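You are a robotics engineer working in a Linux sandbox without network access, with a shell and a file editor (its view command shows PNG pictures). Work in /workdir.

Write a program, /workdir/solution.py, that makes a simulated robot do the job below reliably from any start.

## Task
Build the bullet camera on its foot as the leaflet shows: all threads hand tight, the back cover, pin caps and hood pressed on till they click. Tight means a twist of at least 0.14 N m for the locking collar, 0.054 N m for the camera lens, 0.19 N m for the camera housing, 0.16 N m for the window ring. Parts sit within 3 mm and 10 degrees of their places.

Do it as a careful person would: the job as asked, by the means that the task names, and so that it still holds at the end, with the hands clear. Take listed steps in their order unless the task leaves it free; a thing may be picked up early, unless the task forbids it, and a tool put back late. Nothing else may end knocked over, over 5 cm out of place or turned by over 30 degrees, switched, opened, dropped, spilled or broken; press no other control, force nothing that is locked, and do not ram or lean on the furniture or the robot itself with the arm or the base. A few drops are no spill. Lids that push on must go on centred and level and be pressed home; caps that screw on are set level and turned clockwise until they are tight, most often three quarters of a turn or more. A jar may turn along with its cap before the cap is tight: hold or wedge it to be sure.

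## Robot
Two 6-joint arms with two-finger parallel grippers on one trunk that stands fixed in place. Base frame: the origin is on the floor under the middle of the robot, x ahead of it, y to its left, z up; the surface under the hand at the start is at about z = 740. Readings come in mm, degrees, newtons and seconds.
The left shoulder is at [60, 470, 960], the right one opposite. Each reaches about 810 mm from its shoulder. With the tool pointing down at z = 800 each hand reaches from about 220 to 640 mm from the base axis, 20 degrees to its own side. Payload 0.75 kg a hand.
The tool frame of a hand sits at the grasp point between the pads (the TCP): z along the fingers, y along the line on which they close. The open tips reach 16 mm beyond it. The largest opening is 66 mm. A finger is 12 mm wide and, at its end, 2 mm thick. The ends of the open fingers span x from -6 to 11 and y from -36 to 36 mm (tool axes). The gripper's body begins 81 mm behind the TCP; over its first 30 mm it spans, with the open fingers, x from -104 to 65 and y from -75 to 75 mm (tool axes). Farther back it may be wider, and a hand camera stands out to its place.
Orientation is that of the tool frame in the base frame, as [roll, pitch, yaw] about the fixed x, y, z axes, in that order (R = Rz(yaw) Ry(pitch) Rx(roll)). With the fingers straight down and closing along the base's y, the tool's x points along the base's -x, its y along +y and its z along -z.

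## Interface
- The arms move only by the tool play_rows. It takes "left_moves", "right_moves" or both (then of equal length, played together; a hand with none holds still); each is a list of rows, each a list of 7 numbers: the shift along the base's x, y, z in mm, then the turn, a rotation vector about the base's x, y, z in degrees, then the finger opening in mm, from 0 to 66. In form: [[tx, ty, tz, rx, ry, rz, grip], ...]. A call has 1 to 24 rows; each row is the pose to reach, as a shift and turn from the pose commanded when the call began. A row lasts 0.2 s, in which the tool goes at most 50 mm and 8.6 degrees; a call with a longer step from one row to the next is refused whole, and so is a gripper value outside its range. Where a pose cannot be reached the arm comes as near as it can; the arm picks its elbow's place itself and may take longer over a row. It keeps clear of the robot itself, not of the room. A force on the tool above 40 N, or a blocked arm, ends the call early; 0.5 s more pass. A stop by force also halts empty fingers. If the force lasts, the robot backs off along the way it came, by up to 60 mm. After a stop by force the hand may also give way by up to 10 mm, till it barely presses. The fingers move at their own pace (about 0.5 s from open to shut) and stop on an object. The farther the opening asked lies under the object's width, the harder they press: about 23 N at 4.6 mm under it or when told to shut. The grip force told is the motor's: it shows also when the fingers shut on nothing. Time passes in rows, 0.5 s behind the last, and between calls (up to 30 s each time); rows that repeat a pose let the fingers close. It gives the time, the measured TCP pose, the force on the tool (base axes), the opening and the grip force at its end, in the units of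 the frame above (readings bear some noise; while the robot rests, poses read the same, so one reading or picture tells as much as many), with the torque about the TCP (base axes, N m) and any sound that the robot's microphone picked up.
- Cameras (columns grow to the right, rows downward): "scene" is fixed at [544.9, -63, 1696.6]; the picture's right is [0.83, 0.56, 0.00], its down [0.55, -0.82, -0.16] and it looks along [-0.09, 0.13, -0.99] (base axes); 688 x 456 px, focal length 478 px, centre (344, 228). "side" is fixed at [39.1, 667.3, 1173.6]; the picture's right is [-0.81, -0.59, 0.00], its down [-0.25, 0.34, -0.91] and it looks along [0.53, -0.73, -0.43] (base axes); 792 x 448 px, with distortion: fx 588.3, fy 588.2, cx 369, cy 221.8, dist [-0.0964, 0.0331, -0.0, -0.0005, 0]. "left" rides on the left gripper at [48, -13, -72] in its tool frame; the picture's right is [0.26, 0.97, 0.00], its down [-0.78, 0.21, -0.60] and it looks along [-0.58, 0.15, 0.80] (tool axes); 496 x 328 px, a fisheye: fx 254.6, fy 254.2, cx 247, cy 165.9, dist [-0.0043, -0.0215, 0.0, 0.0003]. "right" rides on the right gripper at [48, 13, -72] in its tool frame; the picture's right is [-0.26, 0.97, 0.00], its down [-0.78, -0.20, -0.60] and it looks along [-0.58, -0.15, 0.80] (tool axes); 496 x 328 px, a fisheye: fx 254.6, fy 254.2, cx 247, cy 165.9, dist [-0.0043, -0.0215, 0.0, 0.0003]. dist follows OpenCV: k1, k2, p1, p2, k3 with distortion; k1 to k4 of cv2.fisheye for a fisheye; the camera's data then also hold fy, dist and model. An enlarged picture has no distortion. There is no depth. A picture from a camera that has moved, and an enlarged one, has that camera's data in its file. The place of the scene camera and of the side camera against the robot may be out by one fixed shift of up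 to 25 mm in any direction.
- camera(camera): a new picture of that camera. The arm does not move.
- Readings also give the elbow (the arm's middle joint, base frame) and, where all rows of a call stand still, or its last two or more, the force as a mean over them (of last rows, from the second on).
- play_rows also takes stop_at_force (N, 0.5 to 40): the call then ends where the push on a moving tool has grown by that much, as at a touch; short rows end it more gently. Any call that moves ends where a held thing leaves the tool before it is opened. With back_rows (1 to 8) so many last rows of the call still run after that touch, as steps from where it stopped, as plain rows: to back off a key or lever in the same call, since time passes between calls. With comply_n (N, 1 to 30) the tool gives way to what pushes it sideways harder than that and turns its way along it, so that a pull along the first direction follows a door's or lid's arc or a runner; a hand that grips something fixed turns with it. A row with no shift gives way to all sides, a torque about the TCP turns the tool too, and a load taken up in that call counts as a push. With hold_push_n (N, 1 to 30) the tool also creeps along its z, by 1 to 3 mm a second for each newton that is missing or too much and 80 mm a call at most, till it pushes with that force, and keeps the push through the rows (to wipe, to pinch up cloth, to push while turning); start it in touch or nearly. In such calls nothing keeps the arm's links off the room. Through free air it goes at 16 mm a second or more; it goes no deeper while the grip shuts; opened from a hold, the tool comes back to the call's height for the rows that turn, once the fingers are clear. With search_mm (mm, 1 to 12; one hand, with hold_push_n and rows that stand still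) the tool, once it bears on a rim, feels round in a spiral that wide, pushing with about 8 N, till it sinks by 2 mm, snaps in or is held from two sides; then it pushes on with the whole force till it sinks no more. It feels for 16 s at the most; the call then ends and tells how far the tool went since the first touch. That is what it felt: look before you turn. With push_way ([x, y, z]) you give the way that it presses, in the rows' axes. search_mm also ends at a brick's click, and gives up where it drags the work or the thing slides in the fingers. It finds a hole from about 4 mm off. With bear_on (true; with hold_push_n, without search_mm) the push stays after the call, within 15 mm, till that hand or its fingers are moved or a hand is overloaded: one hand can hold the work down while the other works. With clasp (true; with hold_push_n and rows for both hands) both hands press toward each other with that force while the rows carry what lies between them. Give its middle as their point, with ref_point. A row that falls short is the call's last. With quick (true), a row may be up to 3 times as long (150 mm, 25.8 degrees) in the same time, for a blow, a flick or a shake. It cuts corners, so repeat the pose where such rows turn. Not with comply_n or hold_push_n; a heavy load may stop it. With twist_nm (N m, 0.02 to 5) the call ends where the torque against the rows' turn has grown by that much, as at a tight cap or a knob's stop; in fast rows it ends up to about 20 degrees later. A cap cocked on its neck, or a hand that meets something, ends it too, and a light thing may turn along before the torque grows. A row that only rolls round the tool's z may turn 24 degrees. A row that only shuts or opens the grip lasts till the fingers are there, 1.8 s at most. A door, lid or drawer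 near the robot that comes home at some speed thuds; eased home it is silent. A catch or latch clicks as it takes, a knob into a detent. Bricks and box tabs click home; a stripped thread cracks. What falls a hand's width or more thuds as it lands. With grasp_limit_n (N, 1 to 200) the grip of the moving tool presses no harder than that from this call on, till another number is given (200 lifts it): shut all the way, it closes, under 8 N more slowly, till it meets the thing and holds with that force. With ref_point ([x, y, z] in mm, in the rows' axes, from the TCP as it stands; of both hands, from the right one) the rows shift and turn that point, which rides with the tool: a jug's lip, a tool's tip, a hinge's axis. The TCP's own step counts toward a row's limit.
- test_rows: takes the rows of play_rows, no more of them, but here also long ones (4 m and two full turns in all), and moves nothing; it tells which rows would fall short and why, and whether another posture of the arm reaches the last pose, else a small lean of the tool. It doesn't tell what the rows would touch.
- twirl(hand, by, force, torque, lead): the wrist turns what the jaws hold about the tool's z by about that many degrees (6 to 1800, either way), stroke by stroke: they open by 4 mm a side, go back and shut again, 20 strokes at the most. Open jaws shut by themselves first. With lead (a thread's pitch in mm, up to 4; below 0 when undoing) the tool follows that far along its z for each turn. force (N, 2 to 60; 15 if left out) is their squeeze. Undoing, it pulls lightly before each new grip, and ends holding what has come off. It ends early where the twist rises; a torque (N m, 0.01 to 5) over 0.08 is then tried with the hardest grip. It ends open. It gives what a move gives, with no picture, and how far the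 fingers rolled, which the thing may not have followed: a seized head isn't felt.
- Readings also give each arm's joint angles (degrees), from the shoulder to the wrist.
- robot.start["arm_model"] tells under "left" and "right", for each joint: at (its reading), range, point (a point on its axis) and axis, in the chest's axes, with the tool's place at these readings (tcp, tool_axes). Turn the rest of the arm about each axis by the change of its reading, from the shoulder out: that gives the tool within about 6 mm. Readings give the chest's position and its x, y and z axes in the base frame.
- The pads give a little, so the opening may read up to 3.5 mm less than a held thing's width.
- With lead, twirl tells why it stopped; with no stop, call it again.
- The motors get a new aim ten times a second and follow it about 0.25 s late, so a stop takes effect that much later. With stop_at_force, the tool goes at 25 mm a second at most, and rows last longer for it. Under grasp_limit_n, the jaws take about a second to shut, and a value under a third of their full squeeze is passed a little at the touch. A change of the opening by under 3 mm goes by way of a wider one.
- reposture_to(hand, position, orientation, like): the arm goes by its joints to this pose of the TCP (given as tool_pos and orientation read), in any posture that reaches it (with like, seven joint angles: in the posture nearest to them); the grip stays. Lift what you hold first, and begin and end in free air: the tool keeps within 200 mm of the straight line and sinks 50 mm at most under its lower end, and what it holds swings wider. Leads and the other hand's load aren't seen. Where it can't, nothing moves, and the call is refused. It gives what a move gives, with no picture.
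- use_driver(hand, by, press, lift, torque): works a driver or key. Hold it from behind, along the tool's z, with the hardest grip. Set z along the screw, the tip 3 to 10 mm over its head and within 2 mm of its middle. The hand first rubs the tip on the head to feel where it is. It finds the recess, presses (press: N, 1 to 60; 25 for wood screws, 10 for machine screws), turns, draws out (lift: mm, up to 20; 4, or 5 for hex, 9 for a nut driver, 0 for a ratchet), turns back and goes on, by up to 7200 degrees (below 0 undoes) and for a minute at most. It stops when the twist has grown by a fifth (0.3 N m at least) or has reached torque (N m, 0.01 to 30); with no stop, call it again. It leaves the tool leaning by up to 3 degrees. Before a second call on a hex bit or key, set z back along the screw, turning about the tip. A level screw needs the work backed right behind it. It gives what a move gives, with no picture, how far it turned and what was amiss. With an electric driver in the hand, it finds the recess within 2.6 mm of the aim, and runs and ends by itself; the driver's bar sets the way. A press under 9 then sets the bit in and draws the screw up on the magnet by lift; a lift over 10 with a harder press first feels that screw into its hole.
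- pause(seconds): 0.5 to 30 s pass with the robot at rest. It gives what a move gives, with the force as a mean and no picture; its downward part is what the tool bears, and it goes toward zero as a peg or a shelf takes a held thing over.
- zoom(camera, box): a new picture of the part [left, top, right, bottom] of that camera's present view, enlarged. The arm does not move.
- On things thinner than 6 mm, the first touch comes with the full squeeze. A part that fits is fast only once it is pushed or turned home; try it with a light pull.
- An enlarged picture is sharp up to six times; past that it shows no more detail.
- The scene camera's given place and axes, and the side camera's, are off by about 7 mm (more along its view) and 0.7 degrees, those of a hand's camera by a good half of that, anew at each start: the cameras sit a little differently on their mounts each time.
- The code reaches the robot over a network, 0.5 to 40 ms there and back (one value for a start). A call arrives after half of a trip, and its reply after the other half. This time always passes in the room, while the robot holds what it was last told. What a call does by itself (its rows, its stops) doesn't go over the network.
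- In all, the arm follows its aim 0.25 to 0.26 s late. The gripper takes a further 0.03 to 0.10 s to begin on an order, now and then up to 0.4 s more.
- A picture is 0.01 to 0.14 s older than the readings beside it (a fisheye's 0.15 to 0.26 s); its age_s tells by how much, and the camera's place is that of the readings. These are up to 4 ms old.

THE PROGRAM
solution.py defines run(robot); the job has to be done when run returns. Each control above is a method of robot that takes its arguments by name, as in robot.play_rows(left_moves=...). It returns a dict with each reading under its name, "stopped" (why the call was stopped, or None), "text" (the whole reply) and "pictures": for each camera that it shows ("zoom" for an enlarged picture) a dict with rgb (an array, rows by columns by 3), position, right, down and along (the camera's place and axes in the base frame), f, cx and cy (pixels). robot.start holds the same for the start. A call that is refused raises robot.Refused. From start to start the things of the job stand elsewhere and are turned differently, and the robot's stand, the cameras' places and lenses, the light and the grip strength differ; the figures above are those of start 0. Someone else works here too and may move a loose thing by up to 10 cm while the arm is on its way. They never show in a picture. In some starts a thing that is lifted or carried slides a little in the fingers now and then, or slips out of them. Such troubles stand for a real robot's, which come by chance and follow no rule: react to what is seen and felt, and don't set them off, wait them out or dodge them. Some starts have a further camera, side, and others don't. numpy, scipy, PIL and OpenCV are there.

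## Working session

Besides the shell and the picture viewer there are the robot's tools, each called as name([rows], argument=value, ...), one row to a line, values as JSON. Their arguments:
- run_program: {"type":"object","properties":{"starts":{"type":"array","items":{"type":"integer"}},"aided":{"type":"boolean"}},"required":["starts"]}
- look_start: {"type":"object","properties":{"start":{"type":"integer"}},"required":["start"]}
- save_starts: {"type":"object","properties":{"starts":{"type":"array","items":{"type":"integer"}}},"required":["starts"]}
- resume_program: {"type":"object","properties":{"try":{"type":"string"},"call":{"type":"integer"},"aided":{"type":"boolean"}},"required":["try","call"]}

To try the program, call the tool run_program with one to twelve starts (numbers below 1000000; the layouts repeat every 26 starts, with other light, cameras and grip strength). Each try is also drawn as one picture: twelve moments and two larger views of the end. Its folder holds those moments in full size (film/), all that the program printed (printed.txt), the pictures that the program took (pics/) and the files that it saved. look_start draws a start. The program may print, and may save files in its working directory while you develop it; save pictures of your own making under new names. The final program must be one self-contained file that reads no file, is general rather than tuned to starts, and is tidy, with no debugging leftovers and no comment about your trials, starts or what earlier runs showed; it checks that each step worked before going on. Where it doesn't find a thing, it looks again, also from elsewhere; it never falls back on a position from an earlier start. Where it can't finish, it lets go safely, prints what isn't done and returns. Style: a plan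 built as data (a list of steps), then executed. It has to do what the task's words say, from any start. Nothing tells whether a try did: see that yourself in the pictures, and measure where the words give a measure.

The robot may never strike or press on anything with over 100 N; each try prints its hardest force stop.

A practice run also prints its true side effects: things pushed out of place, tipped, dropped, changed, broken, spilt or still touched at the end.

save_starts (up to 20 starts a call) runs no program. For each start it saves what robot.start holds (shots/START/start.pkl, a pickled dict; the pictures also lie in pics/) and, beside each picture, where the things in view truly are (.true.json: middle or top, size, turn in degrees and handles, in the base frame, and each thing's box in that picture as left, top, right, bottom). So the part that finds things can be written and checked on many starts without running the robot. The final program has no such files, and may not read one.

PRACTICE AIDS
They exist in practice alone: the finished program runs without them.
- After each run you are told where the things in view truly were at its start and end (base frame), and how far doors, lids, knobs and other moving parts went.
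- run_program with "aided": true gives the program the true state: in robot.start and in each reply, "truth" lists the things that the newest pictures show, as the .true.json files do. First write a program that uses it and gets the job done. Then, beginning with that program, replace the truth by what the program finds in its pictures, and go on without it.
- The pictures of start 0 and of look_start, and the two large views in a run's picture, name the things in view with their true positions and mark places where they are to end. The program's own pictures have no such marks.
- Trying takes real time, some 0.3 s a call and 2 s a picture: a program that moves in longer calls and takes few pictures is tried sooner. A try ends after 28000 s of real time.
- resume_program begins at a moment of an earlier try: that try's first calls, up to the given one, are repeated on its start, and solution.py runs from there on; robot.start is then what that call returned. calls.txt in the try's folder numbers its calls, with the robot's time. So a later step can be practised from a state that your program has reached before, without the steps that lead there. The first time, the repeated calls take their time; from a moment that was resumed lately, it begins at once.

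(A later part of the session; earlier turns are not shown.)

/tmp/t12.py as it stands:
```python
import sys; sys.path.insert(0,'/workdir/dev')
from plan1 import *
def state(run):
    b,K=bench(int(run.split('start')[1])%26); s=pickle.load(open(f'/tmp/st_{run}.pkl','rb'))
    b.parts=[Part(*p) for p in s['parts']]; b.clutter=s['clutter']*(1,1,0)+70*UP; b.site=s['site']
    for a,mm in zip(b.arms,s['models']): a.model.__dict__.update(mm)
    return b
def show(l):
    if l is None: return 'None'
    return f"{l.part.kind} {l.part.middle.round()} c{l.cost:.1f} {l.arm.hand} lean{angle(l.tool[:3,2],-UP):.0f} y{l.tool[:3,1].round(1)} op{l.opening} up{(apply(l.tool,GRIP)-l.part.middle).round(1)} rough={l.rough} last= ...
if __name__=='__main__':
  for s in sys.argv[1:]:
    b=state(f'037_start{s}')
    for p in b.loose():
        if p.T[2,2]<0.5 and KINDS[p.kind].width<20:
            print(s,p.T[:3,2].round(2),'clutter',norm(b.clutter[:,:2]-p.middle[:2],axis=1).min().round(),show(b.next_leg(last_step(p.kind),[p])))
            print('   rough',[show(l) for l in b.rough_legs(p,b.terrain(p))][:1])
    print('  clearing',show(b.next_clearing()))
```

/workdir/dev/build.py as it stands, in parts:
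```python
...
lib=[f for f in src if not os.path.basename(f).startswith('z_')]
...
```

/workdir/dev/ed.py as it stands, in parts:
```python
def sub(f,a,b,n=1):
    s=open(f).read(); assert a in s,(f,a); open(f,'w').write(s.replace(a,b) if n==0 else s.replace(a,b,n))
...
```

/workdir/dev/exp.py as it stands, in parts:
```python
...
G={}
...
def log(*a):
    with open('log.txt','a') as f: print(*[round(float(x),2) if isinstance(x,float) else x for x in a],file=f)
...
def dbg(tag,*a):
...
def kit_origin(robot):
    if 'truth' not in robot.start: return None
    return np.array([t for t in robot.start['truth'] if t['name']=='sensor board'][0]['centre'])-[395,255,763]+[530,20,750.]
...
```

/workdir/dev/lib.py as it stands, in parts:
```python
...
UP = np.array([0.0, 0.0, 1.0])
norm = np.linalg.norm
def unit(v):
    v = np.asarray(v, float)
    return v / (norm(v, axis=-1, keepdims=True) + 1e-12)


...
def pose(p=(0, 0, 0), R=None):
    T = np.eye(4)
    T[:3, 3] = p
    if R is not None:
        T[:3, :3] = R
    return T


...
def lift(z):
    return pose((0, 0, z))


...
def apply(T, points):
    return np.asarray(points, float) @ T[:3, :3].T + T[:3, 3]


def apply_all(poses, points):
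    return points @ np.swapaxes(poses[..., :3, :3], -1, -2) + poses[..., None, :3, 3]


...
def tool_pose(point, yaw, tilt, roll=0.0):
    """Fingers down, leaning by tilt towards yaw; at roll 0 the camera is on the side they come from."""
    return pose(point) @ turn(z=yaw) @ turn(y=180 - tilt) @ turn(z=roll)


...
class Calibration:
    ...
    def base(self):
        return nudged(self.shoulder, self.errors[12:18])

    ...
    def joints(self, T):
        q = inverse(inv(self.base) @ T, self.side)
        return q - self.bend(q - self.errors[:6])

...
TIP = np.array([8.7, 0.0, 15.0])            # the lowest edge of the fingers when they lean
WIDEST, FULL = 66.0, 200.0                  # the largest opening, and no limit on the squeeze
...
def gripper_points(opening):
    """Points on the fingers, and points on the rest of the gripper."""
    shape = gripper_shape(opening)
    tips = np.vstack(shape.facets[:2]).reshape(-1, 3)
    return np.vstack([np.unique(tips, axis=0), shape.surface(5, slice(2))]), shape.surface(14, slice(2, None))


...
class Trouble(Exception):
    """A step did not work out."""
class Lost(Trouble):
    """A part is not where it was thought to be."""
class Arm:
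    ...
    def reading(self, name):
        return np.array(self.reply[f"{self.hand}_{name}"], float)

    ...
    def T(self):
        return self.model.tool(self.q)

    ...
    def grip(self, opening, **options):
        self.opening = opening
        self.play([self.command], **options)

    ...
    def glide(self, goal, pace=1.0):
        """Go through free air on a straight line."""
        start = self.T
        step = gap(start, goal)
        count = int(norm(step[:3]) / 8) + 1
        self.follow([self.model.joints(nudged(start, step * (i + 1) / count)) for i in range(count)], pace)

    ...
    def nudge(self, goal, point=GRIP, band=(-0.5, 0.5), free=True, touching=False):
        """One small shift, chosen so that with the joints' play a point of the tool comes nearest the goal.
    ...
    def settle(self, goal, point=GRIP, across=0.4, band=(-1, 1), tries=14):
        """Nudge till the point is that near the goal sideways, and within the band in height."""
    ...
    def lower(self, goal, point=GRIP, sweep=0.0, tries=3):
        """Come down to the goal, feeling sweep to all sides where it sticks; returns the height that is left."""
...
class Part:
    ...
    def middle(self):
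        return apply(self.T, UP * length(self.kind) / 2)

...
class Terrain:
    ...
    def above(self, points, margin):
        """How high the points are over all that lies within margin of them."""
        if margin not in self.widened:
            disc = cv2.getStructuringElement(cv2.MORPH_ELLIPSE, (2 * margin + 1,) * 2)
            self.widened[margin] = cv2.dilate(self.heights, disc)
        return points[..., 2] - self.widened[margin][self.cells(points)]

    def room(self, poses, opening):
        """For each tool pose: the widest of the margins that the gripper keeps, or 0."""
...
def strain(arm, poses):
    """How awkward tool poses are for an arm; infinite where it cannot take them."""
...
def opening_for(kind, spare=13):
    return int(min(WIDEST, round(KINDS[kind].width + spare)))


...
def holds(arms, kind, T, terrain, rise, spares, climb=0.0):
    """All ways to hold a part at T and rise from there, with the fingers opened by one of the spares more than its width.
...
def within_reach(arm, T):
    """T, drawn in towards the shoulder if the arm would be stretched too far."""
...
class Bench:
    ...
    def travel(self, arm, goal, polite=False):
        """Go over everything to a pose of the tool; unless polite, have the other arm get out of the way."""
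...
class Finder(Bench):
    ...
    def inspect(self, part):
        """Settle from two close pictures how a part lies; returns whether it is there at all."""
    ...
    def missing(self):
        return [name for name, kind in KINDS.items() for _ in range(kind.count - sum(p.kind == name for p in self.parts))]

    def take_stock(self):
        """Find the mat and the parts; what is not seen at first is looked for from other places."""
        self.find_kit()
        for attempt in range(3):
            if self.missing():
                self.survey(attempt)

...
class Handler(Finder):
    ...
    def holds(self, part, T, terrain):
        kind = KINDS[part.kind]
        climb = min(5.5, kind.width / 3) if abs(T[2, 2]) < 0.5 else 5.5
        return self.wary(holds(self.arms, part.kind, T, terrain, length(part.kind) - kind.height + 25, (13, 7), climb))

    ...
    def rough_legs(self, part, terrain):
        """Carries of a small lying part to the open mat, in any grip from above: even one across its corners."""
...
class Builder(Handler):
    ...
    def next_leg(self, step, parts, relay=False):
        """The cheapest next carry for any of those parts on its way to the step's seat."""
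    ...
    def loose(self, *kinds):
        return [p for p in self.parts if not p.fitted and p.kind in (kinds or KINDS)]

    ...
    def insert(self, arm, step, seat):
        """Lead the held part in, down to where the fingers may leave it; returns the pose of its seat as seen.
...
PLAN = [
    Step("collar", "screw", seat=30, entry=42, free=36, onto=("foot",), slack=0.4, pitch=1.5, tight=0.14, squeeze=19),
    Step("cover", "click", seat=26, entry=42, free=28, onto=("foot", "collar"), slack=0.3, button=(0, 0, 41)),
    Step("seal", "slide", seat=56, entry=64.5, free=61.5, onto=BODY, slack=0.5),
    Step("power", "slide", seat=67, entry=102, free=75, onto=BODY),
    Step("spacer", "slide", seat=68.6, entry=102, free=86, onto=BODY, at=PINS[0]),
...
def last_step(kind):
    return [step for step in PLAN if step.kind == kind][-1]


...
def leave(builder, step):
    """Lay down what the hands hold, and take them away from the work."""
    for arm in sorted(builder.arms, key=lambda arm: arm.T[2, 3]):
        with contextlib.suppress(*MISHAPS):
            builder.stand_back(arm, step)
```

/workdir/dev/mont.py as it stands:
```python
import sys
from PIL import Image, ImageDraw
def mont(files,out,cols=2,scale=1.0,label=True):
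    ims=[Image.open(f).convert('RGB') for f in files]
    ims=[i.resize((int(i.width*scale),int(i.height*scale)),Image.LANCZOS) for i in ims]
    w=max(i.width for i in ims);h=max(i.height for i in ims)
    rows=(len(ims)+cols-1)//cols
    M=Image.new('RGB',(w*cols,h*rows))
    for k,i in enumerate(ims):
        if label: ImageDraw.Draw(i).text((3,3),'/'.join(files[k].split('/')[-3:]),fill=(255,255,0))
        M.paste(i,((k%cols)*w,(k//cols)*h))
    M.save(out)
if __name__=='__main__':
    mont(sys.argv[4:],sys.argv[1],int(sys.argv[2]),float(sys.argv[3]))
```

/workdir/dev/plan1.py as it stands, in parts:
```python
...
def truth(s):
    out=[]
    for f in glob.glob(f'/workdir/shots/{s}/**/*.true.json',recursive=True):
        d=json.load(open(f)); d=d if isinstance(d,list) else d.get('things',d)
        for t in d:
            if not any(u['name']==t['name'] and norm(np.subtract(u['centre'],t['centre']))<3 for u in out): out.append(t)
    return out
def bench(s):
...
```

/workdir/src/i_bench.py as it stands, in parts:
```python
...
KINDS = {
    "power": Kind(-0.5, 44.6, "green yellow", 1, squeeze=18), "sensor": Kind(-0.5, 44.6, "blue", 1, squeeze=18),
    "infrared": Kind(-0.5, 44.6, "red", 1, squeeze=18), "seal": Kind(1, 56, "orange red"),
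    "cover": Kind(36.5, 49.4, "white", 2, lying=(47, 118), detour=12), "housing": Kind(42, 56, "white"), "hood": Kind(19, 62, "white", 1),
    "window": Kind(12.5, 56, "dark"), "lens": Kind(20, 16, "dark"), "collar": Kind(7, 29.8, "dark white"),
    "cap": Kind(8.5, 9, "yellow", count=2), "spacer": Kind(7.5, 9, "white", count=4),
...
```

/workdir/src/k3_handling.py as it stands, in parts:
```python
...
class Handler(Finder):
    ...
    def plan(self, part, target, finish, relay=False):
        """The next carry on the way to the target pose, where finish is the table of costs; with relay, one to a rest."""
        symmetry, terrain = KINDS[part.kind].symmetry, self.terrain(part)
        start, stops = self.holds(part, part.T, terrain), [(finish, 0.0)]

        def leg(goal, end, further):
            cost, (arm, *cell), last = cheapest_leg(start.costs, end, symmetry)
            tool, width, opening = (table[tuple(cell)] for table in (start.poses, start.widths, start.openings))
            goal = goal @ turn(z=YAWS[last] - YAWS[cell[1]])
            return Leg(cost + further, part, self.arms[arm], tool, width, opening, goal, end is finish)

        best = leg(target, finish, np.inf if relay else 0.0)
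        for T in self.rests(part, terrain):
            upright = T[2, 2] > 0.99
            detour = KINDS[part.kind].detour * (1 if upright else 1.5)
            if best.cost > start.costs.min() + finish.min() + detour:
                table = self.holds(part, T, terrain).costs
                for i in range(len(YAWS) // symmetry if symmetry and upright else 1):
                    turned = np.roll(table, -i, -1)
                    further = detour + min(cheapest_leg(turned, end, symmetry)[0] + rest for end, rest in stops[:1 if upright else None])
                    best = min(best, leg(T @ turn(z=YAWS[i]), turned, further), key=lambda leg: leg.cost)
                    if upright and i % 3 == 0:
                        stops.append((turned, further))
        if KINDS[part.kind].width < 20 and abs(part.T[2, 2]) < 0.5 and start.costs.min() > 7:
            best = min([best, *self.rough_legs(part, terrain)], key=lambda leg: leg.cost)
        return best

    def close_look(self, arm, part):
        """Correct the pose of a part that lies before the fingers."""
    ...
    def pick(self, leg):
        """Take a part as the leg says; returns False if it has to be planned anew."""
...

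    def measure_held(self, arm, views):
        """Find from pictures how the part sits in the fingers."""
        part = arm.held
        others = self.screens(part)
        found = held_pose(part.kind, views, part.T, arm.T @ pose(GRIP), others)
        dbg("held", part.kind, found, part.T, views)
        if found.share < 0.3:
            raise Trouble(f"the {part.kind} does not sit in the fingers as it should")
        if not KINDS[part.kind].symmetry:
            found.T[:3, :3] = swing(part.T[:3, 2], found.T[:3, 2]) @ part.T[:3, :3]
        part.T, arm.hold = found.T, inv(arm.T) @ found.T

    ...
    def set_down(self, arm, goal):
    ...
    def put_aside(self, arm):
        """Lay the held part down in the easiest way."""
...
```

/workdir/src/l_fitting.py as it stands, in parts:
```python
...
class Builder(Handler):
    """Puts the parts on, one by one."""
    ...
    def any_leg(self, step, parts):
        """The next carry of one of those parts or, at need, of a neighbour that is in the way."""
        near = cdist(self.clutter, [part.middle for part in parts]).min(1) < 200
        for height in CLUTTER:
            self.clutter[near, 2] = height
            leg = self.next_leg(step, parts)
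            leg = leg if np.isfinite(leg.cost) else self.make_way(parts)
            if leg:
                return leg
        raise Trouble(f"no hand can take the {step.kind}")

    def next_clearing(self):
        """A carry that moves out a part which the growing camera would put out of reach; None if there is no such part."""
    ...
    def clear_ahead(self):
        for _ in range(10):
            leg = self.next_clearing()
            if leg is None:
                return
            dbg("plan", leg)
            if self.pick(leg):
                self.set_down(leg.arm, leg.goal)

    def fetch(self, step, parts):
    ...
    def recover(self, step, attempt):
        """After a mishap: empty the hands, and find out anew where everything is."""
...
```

```bash
cd /workdir; cat > /tmp/t23.py <<'E'
import sys; sys.path.insert(0,'/tmp')
from t12 import *
np.set_printoptions(linewidth=200,suppress=True,precision=1)
b,K=bench(18); print(K)
for t in truth(18): print(t['name'],np.array(t['centre'])-K,t['yaw'],t['tilt'])
b=state('037_start18')
for p in b.loose('spacer'): print(p.middle,p.T[:3,2].round(2))
p=[p for p in b.loose('spacer') if p.T[2,2]<0.5][0]
terrain=b.terrain(p)
for arm in b.arms:
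  print(arm.hand,arm.model.base[:3,3])
  for z in (-8.5,-6.5,-4.5):
    for dy in (20,0,-30,-60,-100):
        opts=np.array([(yaw,tilt,roll) for yaw in range(-90,91,5) for tilt in range(10,66,3) for roll in range(-90,91,15)])
        P=np.array([tool_pose((0,0,0),*o) for o in opts]); pts=gripper_points(0)[0]
        low=apply_all(P,pts); i=low[...,2].argmin(1); tip=apply_all(P,np.array([[3.8,0,15.]]))[:,0]
        P[:,:3,3]=p.middle*(1,1,0)+(0,dy,z)-np.c_[tip[:,:2],low[np.arange(len(P)),i,2]]
        c=strain(arm,P); ok=np.isfinite(c)
        if ok.any():
            cl=terrain.above(apply_all(P[ok],pts),1).min(1); room=terrain.room(P[ok],0); g=room>0
            print(z,dy,ok.sum(),g.sum(),'best clear %.1f'%cl.max(),opts[ok][cl.argmax()],*( ['cost',c[ok][g].min(),opts[ok][g][c[ok][g].argmin()]] if g.any() else []))
E
time python /tmp/t23.py; ls shots/18/pics
```

```text
[530. -80. 750.]
sealing ring [ 45. 231.  10.] -90.0 0
power board [-45. 235.  13.] -90.0 0
sensor board [-135.  235.   13.] -90.0 0
infrared board [-135.  155.   12.] -90.0 0
locking collar [-75.  -7.   6.] -102.0 0
back cover [-97. 318.  28.] 83.0 0
camera lens [  12. -293.   13.] -88.0 0
pin cap [-93. 162.   6.] 178.0 0
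pin cap [-186.  -29.    6.] -46.0 0
camera housing [45. 90. 27.] -7.0 0
window ring [  36. -173.    8.] 13.0 0
sun hood [-203. -121.   23.] 158.0 0
camera kit board [-50.   0.   2.] -90.0 0
camera foot [ 0.  0. 21.] -90.0 0
[82.8 33.9  5.6] [-0.  0.  1.]
[ 118.1 -121.4   -4.4] [-0. -0.  1.]
[121.1  16.9  -5.8] [ 1.  -0.1 -0. ]
left [-467.1  550.4  207.3]
right [-459.5 -392.   215.8]
-8.5 20 112 0 best clear -2.1 [50 49 30]
-8.5 0 538 0 best clear -1.4 [ 55  43 -60]
-8.5 -30 1170 0 best clear 0.6 [ 60  37 -45]
-8.5 -60 1797 0 best clear 1.5 [ 55  31 -45]
-8.5 -100 2698 1 best clear 1.5 [ 35  19 -60] cost 1.973470553345869 [ 45  25 -45]
-6.5 20 150 0 best clear -0.1 [50 49 30]
-6.5 0 575 1 best clear 0.6 [ 55  43 -60] cost 8.572099743700896 [45 40 30]
-6.5 -30 1212 16 best clear 2.6 [ 60  37 -45] cost 2.7066775021023406 [ 45  37 -60]
-6.5 -60 1851 57 best clear 3.5 [ 55  28 -45] cost 1.8020471227810935 [ 45  34 -60]
-6.5 -100 2742 101 best clear 3.5 [ 35  19 -60] cost 1.048222771280456 [ 30  28 -75]
-4.5 20 200 0 best clear 1.9 [50 49 30]
-4.5 0 631 14 best clear 2.6 [ 60  46 -60] cost 4.266787150776708 [45 43 30]
-4.5 -30 1247 148 best clear 4.6 [ 60  37 -45] cost 2.6242409318535853 [ 45  37 -60]
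-4.5 -60 1891 330 best clear 5.5 [ 55  28 -45] cost 1.736315483954648 [ 45  34 -60]
-4.5 -100 2791 491 best clear 5.5 [ 35  19 -60] cost 1.0007664026357557 [ 30  28 -75]
000_left.json
000_left.png
000_left.true.json
000_right.json
000_right.png
000_right.true.json
000_scene.json
000_scene.png
000_scene.true.json
000_side.json
000_side.png
000_side.true.json
real	0m36.413s
user	0m31.547s
sys	0m4.985s
```

```bash
cd /workdir; cat > /tmp/t24.py <<'E'
import sys; sys.path.insert(0,'/tmp')
from t12 import *
np.set_printoptions(linewidth=200,suppress=True,precision=1)
b=state('037_start18')
print([(p.kind,p.middle.round(),p.fitted) for p in b.parts])
p=[p for p in b.loose('spacer') if p.T[2,2]<0.5][0]; T0=p.T
q=[p for p in b.loose('spacer') if p.middle[1]<-100][0]; print(show(b.next_leg(last_step('spacer'),[q])))
for dx,dy in ((0,-30),(0,-60),(0,-90),(-4,-60),(-4,-90),(-4,-120),(4,-60),(4,-90),(8,-90),(0,-200),(-4,-200)):
    p.T=pose((dx,dy,0))@T0; terrain=b.terrain(p)
    print(dx,dy,b.holds(p,p.T,terrain).costs.min(),show(min(b.rough_legs(p,terrain),key=lambda l:l.cost)))
E
time python /tmp/t24.py
```

```text
[('foot', array([ 0.,  0., 21.]), True), ('seal', array([ 45., 231.,  10.]), False), ('power', array([-45., 235.,  13.]), False), ('sensor', array([-135.,  235.,   13.]), False), ('infrared', array([-135.,  155.,   12.]), False), ('cover', array([-97., 318.,  28.]), False), ('housing', array([45., 90., 27.]), False), ('hood', array([-204., -121.,   24.]), False), ('window', array([  37., -173.,    8.]), False), ('collar', array([-75.,  -7.,   6.]), False), ('lens', array([  13., -294.,   13.]), False), ('cap', array([-93., 162.,   6.]), False), ('spacer', array([83., 34.,  6.]), False), ('cap', array([-187.,  -28.,    6.]), False), ('spacer', array([ 118., -121.,   -4.]),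 False), ('spacer', array([121.,  17.,  -6.]), False)]
spacer [ 118. -121.   -4.] c5.9 right lean25 y[-0.2  1.   0. ] op22.0 up[1.4 0.2 6.5] rough=False last=True to [ 0. 17. 81.] q[ 28.  58.  57. -14.  39.  23.]
0 -30 inf spacer [121. -13.  -6.] cinf left lean55 y[0. 1. 0.] op0.0 up[0. 0. 0.] rough=True last=False to [-175.   84.    5.] q[ 37.  85.  11.  35. 125.  47.]
0 -60 inf spacer [121. -43.  -6.] cinf left lean55 y[0. 1. 0.] op0.0 up[0. 0. 0.] rough=True last=False to [-175.   84.    5.] q[ 39.  84.  11.  36. 124.  48.]
0 -90 9.97215070615535 spacer [121. -73.  -6.] c30.5 right lean30 y[-0. -1.  0.] op24.0 up[0.9 0.  2.5] rough=True last=False to [-168.   78.    5.] q[  35.   64.   49.  -27.   41. -134.]
-4 -60 inf spacer [117. -43.  -6.] cinf left lean55 y[0. 1. 0.] op0.0 up[0. 0. 0.] rough=True last=False to [-175.   84.    5.] q[ 39.  84.  12.  36. 124.  49.]
-4 -90 inf spacer [117. -73.  -6.] cinf left lean55 y[0. 1. 0.] op0.0 up[0. 0. 0.] rough=True last=False to [-175.   84.    5.] q[ 40.  84.  12.  37. 123.  50.]
-4 -120 inf spacer [ 117. -103.   -6.] cinf left lean55 y[0. 1. 0.] op0.0 up[0. 0. 0.] rough=True last=False to [-175.   84.    5.] q[ 42.  84.  12.  38. 123.  51.]
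4 -60 9.6406656314819 spacer [125. -43.  -6.] c31.7 right lean35 y[-0.2  1.   0. ] op24.0 up[1.  0.2 2.5] rough=True last=False to [-168.   78.    5.] q[ 36.  65.  48. -27.  34.  38.]
4 -90 5.969869844006359 spacer [125. -73.  -6.] c26.9 right lean35 y[0. 1. 0.] op24.0 up[0.8 0.  2.1] rough=True last=False to [-168.   78.    5.] q[ 35.  63.  51. -34.  36.  52.]
8 -90 5.00088120828594 spacer [129. -73.  -6.] c25.6 right lean30 y[-0. -1.  0.] op24.0 up[0.6 0.  1.8] rough=True last=False to [-168.   78.    5.] q[  35.   65.   45.  -26.   43. -135.]
0 -200 4.01770248798971 spacer [ 121. -183.   -6.] c27.5 right lean20 y[0. 1. 0.] op24.0 up[0.4 0.  1.2] rough=True last=False to [-116.   78.    5.] q[ 23.  57.  58. -14.  43.  26.]
-4 -200 10.759051007594094 spacer [ 117. -183.   -6.] cinf left lean55 y[0. 1. 0.] op0.0 up[0. 0. 0.] rough=True last=False to [-175.   84.    5.] q[ 45.  84.  12.  40. 121.  54.]
real	0m11.985s
user	0m11.601s
sys	0m0.471s
```

```bash
cd /workdir; cat > /tmp/t25.py <<'E'
import sys; sys.path.insert(0,'/tmp')
from t12 import *
np.set_printoptions(linewidth=200,suppress=True,precision=1)
b=state('037_start18')
p=[p for p in b.loose('spacer') if p.T[2,2]<0.5][0]
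print('clutter near',b.clutter[norm(b.clutter[:,:2]-(140,-30),axis=1).argsort()[:3]])
def search(b,part,up,back):
    terrain=b.terrain(part)
    opts=np.array(list(itertools.product(range(-120,121,5),range(10,56,3),range(-60,61,10))))
    P=np.array([tool_pose((0,0,0),*o) for o in opts]); pts=gripper_points(0)[0]
    tip=apply_all(P,np.array([[3.8,0,15.]]))[:,0]
    P[:,:3,3]=part.middle+UP*up-np.c_[tip[:,:2],apply_all(P,pts)[...,2].min(1)]
    out=[]
    for arm in b.arms:
        for sign in (-1,1):
            ways=sign*unit(P[:,:3,1]*(1,1,0)); S,M,E=P.copy(),P.copy(),P.copy(); S[:,:3,3]-=back*ways; M[:,:3,3]+=20*ways; E[:,:3,3]+=50*ways
            c=strain(arm,S)+strain(arm,E); ok=np.flatnonzero(np.isfinite(c))
            if len(ok):
                cl=np.min([terrain.above(apply_all(X[ok],pts),1).min(1) for X in (S,M,E)],0); rm=np.min([terrain.room(X[ok],0) for X in (S,M,E)],0)
                out+=[(round(cl[k],1),rm[k],round(c[i],1),arm.hand,opts[i],ways[i].round(2),arm.model.joints(S[i]).round()) for k,i in enumerate(ok)]
    out.sort(key=lambda o:-o[0]); print('up',up,'back',back,len(out),sum(o[1]>0 for o in out)); [print('   ',*o) for o in out[:4]]
for up in (1,2.5):
    for back in (6,8): search(b,p,up,back)
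E
time python /tmp/t25.py; python dev/mont.py /tmp/a.png 2 1.5 shots/18/pics/000_scene.png shots/18/pics/000_side.png
```

```text
clutter near [[146. -30.  70.]
 [146. -28.  70.]
 [146. -32.  70.]]
up 1 back 6 256 0
    0.5 0.0 14.3 right [25 40 10] [ 0.3 -0.9 -0. ] [ 39.  68.  43. -20.  28.  32.]
    0.1 0.0 9.2 right [25 43 10] [ 0.3 -0.9 -0. ] [ 39.  66.  47. -25.  22.  38.]
    0.1 0.0 11.1 right [30 40 20] [ 0.2 -1.  -0. ] [ 38.  67.  44. -12.  26.  31.]
    -0.2 0.0 10.5 right [35 40 30] [ 0.2 -1.  -0. ] [36. 67. 44. -4. 25. 29.]
up 1 back 8 223 0
    -0.4 0.0 13.6 right [35 40 40] [ 0. -1. -0.] [37. 68. 43. -4. 26. 39.]
    -0.8 0.0 13.9 right [20 43 10] [ 0.2 -1.  -0. ] [ 40.  68.  44. -32.  26.  48.]
    -1.0 0.0 12.4 right [30 40 20] [ 0.2 -1.  -0. ] [ 38.  68.  43. -12.  26.  32.]
    -1.0 0.0 14.1 right [30 40 30] [ 0.1 -1.  -0. ] [ 38.  68.  43. -12.  26.  41.]
up 2.5 back 6 286 5
    2.0 0.0 13.1 right [25 40 10] [ 0.3 -0.9 -0. ] [ 39.  68.  43. -20.  28.  32.]
    1.6 0.0 8.8 right [25 43 10] [ 0.3 -0.9 -0. ] [ 39.  66.  48. -25.  22.  38.]
    1.6 0.0 10.2 right [30 40 20] [ 0.2 -1.  -0. ] [ 38.  67.  44. -12.  26.  31.]
    1.3 1.0 9.6 right [35 40 30] [ 0.2 -1.  -0. ] [36. 67. 44. -4. 25. 29.]
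up 2.5 back 8 258 3
    1.1 1.0 12.4 right [35 40 40] [ 0. -1. -0.] [37. 68. 43. -4. 26. 39.]
    0.8 0.0 16.4 right [25 40 20] [ 0.2 -1.  -0. ] [ 39.  68.  42. -20.  28.  42.]
    0.7 0.0 12.7 right [20 43 10] [ 0.2 -1.  -0. ] [ 40.  68.  45. -31.  26.  48.]
    0.5 0.0 11.3 right [30 40 20] [ 0.2 -1.  -0. ] [ 38.  68.  43. -12.  26.  32.]
real	0m8.394s
user	0m7.425s
sys	0m1.088s
```

View /tmp/a.png

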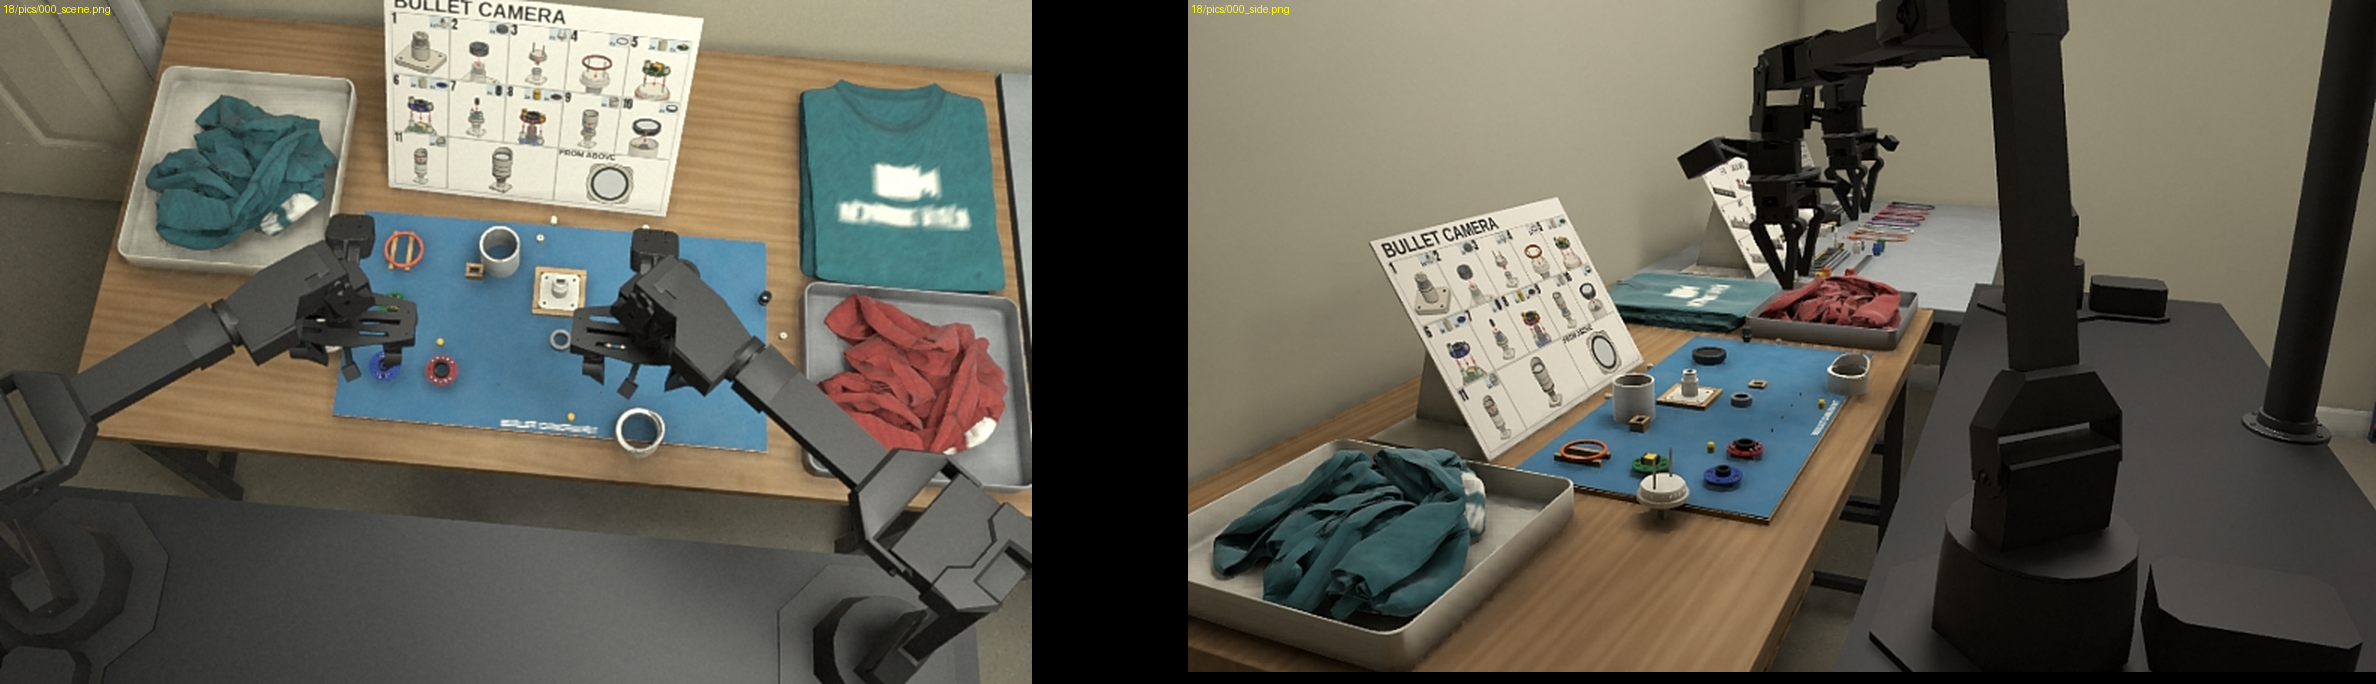

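```bash
cd /workdir; cat > /tmp/t26.py <<'E'
import sys; sys.path.insert(0,'/tmp')
from t12 import *
np.set_printoptions(linewidth=200,suppress=True,precision=1)
for dx in (8,12,20,28):
  for stack in (0,8):
    b=state('037_start18'); S=pose((dx,0,0))
    for a in b.arms: a.model.base0=S@a.model.base0 if hasattr(a.model,'base0') else None
    for a in b.arms:
        for k,v in list(a.model.__dict__.items()):
            if k in('base','shoulder','guess') and isinstance(v,np.ndarray): a.model.__dict__[k]=S@v
    b.clutter=b.clutter+(dx,0,0)
    for p in b.loose():
        if p.T[2,3]<-3: p.T=S@p.T
    p=[p for p in b.loose('spacer') if p.T[2,2]<0.5][0]
    if stack:
        b.parts=[q for q in b.parts if q is p or q.kind not in('spacer','collar','cover','seal','power','sensor')]+[Part(s.kind,pose((*s.at,s.seat)),True) for s in PLAN[:stack]]
    terrain=b.terrain(p)
    print(dx,stack,b.holds(p,p.T,terrain).costs.min(),show(min(b.rough_legs(p,terrain),key=lambda l:l.cost)))
E
cat src/f_calibration.py; time python /tmp/t26.py
```

```text
# ---------------------------------------------------------------- where a hand truly is

def cross_matrix(v):
    return np.cross(np.eye(3), v)


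def carried(offset):
    """Turns a nudge about one origin into the same nudge about an origin that lies offset from it."""
    A = np.eye(6)
    A[:3, 3:] = -np.radians(cross_matrix(offset))
    return A


def spread(sigmas, T, about):
    """Covariance of a nudge of T, from spreads along and about the axes of another pose."""
    A = carried(T[:3, 3] - about[:3, 3]) @ np.kron(np.eye(2), about[:3, :3])
    return A @ np.diag(np.square(sigmas)) @ A.T


def locate(view, shape, doubt, search=0.0, reaches=(7, 5, 4, 3, 2.5, 2, 2)):
    """The pose of the view's camera, from a shape that stands at the origin of the view's frame."""
    A = carried(-view.T[:3, 3])
    found = fit(shape, [view], pose(), A @ doubt @ A.T, search, reaches=reaches)
    return Fit(inv(found.T) @ view.T, found.share, found.count, A.T @ found.weight @ A)


class Calibration:
    """Maps joint readings to true poses in the kit's frame, and learns from what the camera sees.

    The errors are: joint offsets, joint flex under load, the shoulder's place, the camera's mount.
    """

    SPREAD = np.array([1.2, 0.8, 0.8, 2.5, 2.0, 2.0] + [0.01, 0.06, 0.1, 0.4, 0.4, 0.01]
                      + [25, 25, 6, 0.6, 0.6, 3] + [4, 4, 6, 0.5, 0.5, 0.5])
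    UNMODELLED = np.diag([0.35, 0.35, 0.35, 0.1, 0.1, 0.1]) ** 2

    def __init__(self, side, shoulder, mount):
        self.side, self.shoulder, self.mount0 = side, shoulder, mount
        self.errors = np.zeros(24)
        self.covariance = np.diag(self.SPREAD ** 2)
        self.sightings = []
        self.mounts_seen = []

    @property
    def base(self):
        return nudged(self.shoulder, self.errors[12:18])

    @property
    def mount(self):
        return nudged(self.mount0, self.errors[18:])

    def bend(self, q):
        return self.errors[:6] + self.errors[6:12] * loads(q, self.side)

    def tool(self, q):
        return self.base @ forward(q + self.bend(q), self.side)[0]

    def joints(self, T):
        q = inverse(inv(self.base) @ T, self.side)
        return q - self.bend(q - self.errors[:6])

    def camera(self, q):
        """The camera's pose and how it moves with each error."""
        T, axes, places = forward(q + self.bend(q), self.side)
        base = self.base
        T, axes, places = base @ T, axes @ base[:3, :3].T, apply(base, places)
        C = T @ self.mount
        joints = np.c_[np.radians(np.cross(axes, C[:3, 3] - places)), axes].T
        return C, np.hstack([joints, joints * loads(q, self.side), carried(C[:3, 3] - base[:3, 3]),
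                             np.kron(np.eye(2), T[:3, :3])])

    def doubt(self, q):
        J = self.camera(q)[1]
        return J @ self.covariance @ J.T + self.UNMODELLED

    def learn(self, q=None, C=None, weight=None):
        """Take in a camera pose that was seen at readings q, and solve again."""
        if q is not None:
            weight = np.linalg.inv(np.linalg.inv(weight + 1e-6 * np.eye(6)) + self.UNMODELLED)
            self.sightings = self.sightings[:12] + self.sightings[12:][-24:] + [(q, C, weight)]
        for _ in range(3 if len(self.sightings) < 6 else 1):
            stiff, pull = np.diag(self.SPREAD ** -2.0), -self.errors / self.SPREAD ** 2
            for mount, weight in self.mounts_seen:
                stiff[18:, 18:] += weight
                pull[18:] += weight @ gap(self.mount, mount)
            for i, (q, seen, weight) in enumerate(self.sightings):
                C, J = self.camera(q)
                miss = gap(C, seen)
                if i < len(self.sightings) - 1:
                    weight = weight / (1 + miss @ weight @ miss / 25)
                stiff += J.T @ weight @ J
                pull += J.T @ weight @ miss
            self.covariance = np.linalg.inv(stiff)
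            self.errors = self.errors + self.covariance @ pull
8 0 inf spacer [129.  17.  -6.] cinf left lean55 y[0. 1. 0.] op0.0 up[0. 0. 0.] rough=True last=False to [-175.   84.    5.] q[ 36.  85.  11.  34. 126.  45.]
8 8 inf spacer [129.  17.  -6.] cinf left lean55 y[0. 1. 0.] op0.0 up[0. 0. 0.] rough=True last=False to [-175.   76.    5.] q[ 36.  85.  11.  34. 126.  45.]
12 0 inf spacer [133.  17.  -6.] c40.5 right lean40 y[-0.5  0.9  0. ] op20.0 up[0.9 0.5 2.3] rough=True last=False to [-170.   78.    5.] q[ 37.  68.  43. -12.  26.  10.]
12 8 inf spacer [133.  17.  -6.] c44.3 right lean40 y[-0.6  0.8  0. ] op20.0 up[0.8 0.7 2.3] rough=True last=False to [-171.   70.    5.] q[ 35.  68.  43.   5.  26. -14.]
20 0 inf spacer [141.  17.  -6.] c38.9 right lean40 y[-0.6  0.8  0. ] op20.0 up[0.8 0.7 2.3] rough=True last=False to [-171.   78.    5.] q[ 35.  68.  43.   5.  26. -14.]
20 8 inf spacer [141.  17.  -6.] c38.9 right lean40 y[-0.6  0.8  0. ] op20.0 up[0.8 0.7 2.3] rough=True last=False to [-170.   70.    5.] q[ 35.  68.  43.   5.  26. -14.]
28 0 inf spacer [149.  17.  -6.] c39.0 right lean40 y[-0.6  0.8  0. ] op20.0 up[0.8 0.7 2.3] rough=True last=False to [-170.   78.    5.] q[ 35.  68.  43.   5.  26. -14.]
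28 8 inf spacer [149.  17.  -6.] c36.0 right lean40 y[-0.5  0.9  0. ] op24.0 up[0.9 0.5 2.3] rough=True last=False to [-169.   70.    5.] q[ 37.  68.  43. -12.  26.  10.]
real	0m8.337s
user	0m8.068s
sys	0m0.440s
```

```bash
cd /workdir; python - <<'E'
import sys; sys.path.insert(0,'dev')
from ed import *
sub('src/k3_handling.py','''    def measure_held(self, arm, views):''','''    def sweep(self, part):
        """Roll a small lying part out of a tight place with the side of the shut fingers; returns whether it could be tried."""
        if not part.rolls:
            return False
        radius, terrain, tip = KINDS[part.kind].width / 2, self.terrain(part), TIP - (3, 0, 0)
        angles = itertools.product(range(-120, 121, 5), range(10, 46, 3), range(-40, 41, 10))
        tools = np.array([tool_pose(part.middle + UP * radius, *angle) for angle in angles]) @ pose(-tip)
        ways = np.vstack([side * unit(tools[:, :3, 1] * (1, 1, 0)) for side in (-1, 1)])
        paths = np.array([np.vstack([tools, tools])] * 5)
        paths[..., :3, 3] += ways * np.array([-radius - 2.5, 0, 20, 45, 70])[:, None, None]
        costs = np.array([strain(arm, paths[0]) + strain(arm, paths[-1]) for arm in self.arms])
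        costs[:, terrain.above(part.middle + 70 * ways, 6) < 0] = np.inf
        for tools in paths:
            fine = np.flatnonzero(np.isfinite(costs).any(0))
            costs[:, fine[terrain.room(tools[fine], 0) == 0]] = np.inf
        hand, best = np.unravel_index(costs.argmin(), costs.shape)
        if not np.isfinite(costs[hand, best]):
            return False
        arm, tool, way, before = self.arms[hand], paths[0, best], ways[best], part.middle
        dbg("sweep", arm.hand, costs[hand, best], way, arm.model.joints(tool))
        arm.opening = opening_for(part.kind, 20)
        self.travel(arm, within_reach(arm, lift(20) @ tool @ lift(-10)))
        self.close_look(arm, part)
        tool = pose(part.middle - before) @ tool
        arm.grip(0, grasp_limit_n=FULL)
        arm.glide(lift(7) @ tool)
        arm.settle(apply(tool, tip) + 4 * UP, tip, across=0.7, band=(-1.5, 2))
        arm.lower(apply(tool, tip) - UP, tip, tries=2)
        for distance in range(2, 78, 3):
            arm.nudge(apply(tool, tip) + distance * way - UP * min(distance / 10, radius - 2), tip)
            dbg("swept", distance, apply(arm.T, tip), arm.reading("force"))
        arm.glide(lift(25) @ arm.T)
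        part.T = pose(75 * way) @ part.T
        if not self.inspect(part):
            raise Lost(f"the {part.kind} has rolled away")
        return True

    def measure_held(self, arm, views):''')
sub('src/k3_handling.py','''        if KINDS[part.kind].width < 20 and abs(part.T[2, 2]) < 0.5 and start.costs.min() > 7:''','''        if part.rolls and start.costs.min() > 7:''')
sub('src/i_bench.py','''    @property
    def on_stand(self):''','''    @property
    def rolls(self):
        """Whether it is a small part that lies on its side."""
        return KINDS[self.kind].width < 20 and abs(self.T[2, 2]) < 0.5

    @property
    def on_stand(self):''')
f='src/l_fitting.py'
sub(f,'''        """The next carry of one of those parts or, at need, of a neighbour that is in the way."""''','''        """The next carry of one of those parts or, at need, of a neighbour that is in the way; None if there is none."""''')
sub(f,'''            if leg:
                return leg
        raise Trouble(f"no hand can take the {step.kind}")
''','''            if leg:
                break
        return leg
''')
sub(f,'''        for _ in range(10):
            leg = self.next_clearing()
            if leg is None:
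                return
            dbg("plan", leg)
            if self.pick(leg):
                self.set_down(leg.arm, leg.goal)
''','''        """Bring within easy reach whatever could not be taken later on."""
        for _ in range(10):
            leg = self.next_clearing()
            if leg:
                dbg("plan", leg)
                if self.pick(leg):
                    self.set_down(leg.arm, leg.goal)
            elif not any(self.sweep(p) for p in self.loose() if p.rolls and not self.any_leg(last_step(p.kind), [p])):
                return
''')
sub(f,'''            dbg("plan", leg)
            if self.pick(leg):
                if leg.last:''','''            if leg is None and not any(self.sweep(part) for part in parts):
                raise Trouble(f"no hand can take the {step.kind}")
            if leg: dbg("plan", leg)
            if leg and self.pick(leg):
                if leg.last:''')
E
cat > dev/x_t.py <<'E'
import os
START=int(os.getcwd().split('start')[-1])
def run2(robot):
    b=Builder(robot); b.robot=robot; G['b']=b; b.K=kit_origin(robot)
    log('===== -1 survey'); b.take_stock(); log('missing',b.missing()); log('===== 0 clear')
    for attempt in range(3):
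        try:
            if attempt: b.recover(PLAN[0],attempt)
            b.clear_ahead()
            for p in b.loose():
                if p.rolls and p.T[2,3]<0:
                    for _ in range(3):
                        leg=b.any_leg(last_step(p.kind),[p]); dbg('plan',leg)
                        if b.pick(leg): b.put_aside(leg.arm); break
            break
        except Trouble as e: log('TROUBLE',e)
    leave(b,PLAN[0]); log('===== 99',robot.last.get('time'))
E
python dev/build.py dev/exp.py dev/x_t.py; cat > /tmp/t27.py <<'E'
import sys; sys.path.insert(0,'/tmp')
from t12 import *
np.set_printoptions(linewidth=200,suppress=True,precision=1)
b=state('037_start18'); lib.dbg=lambda *a: print(*a) if a[0]=='sweep' else None
p=[p for p in b.loose('spacer') if p.T[2,2]<0.5][0]
print(b.any_leg(last_step('spacer'),[p]))
try: print(b.sweep(p))
except Exception as e: print(repr(e))
E
time python /tmp/t27.py
```

```text
None
sweep right 12.299326087399539 [ 0.2 -1.  -0. ] [36.5 67.7 43.2 -3.9 25.9 29.1]
AttributeError("'types.SimpleNamespace' object has no attribute 'Refused'")
real	0m9.505s
user	0m8.881s
sys	0m0.504s
```

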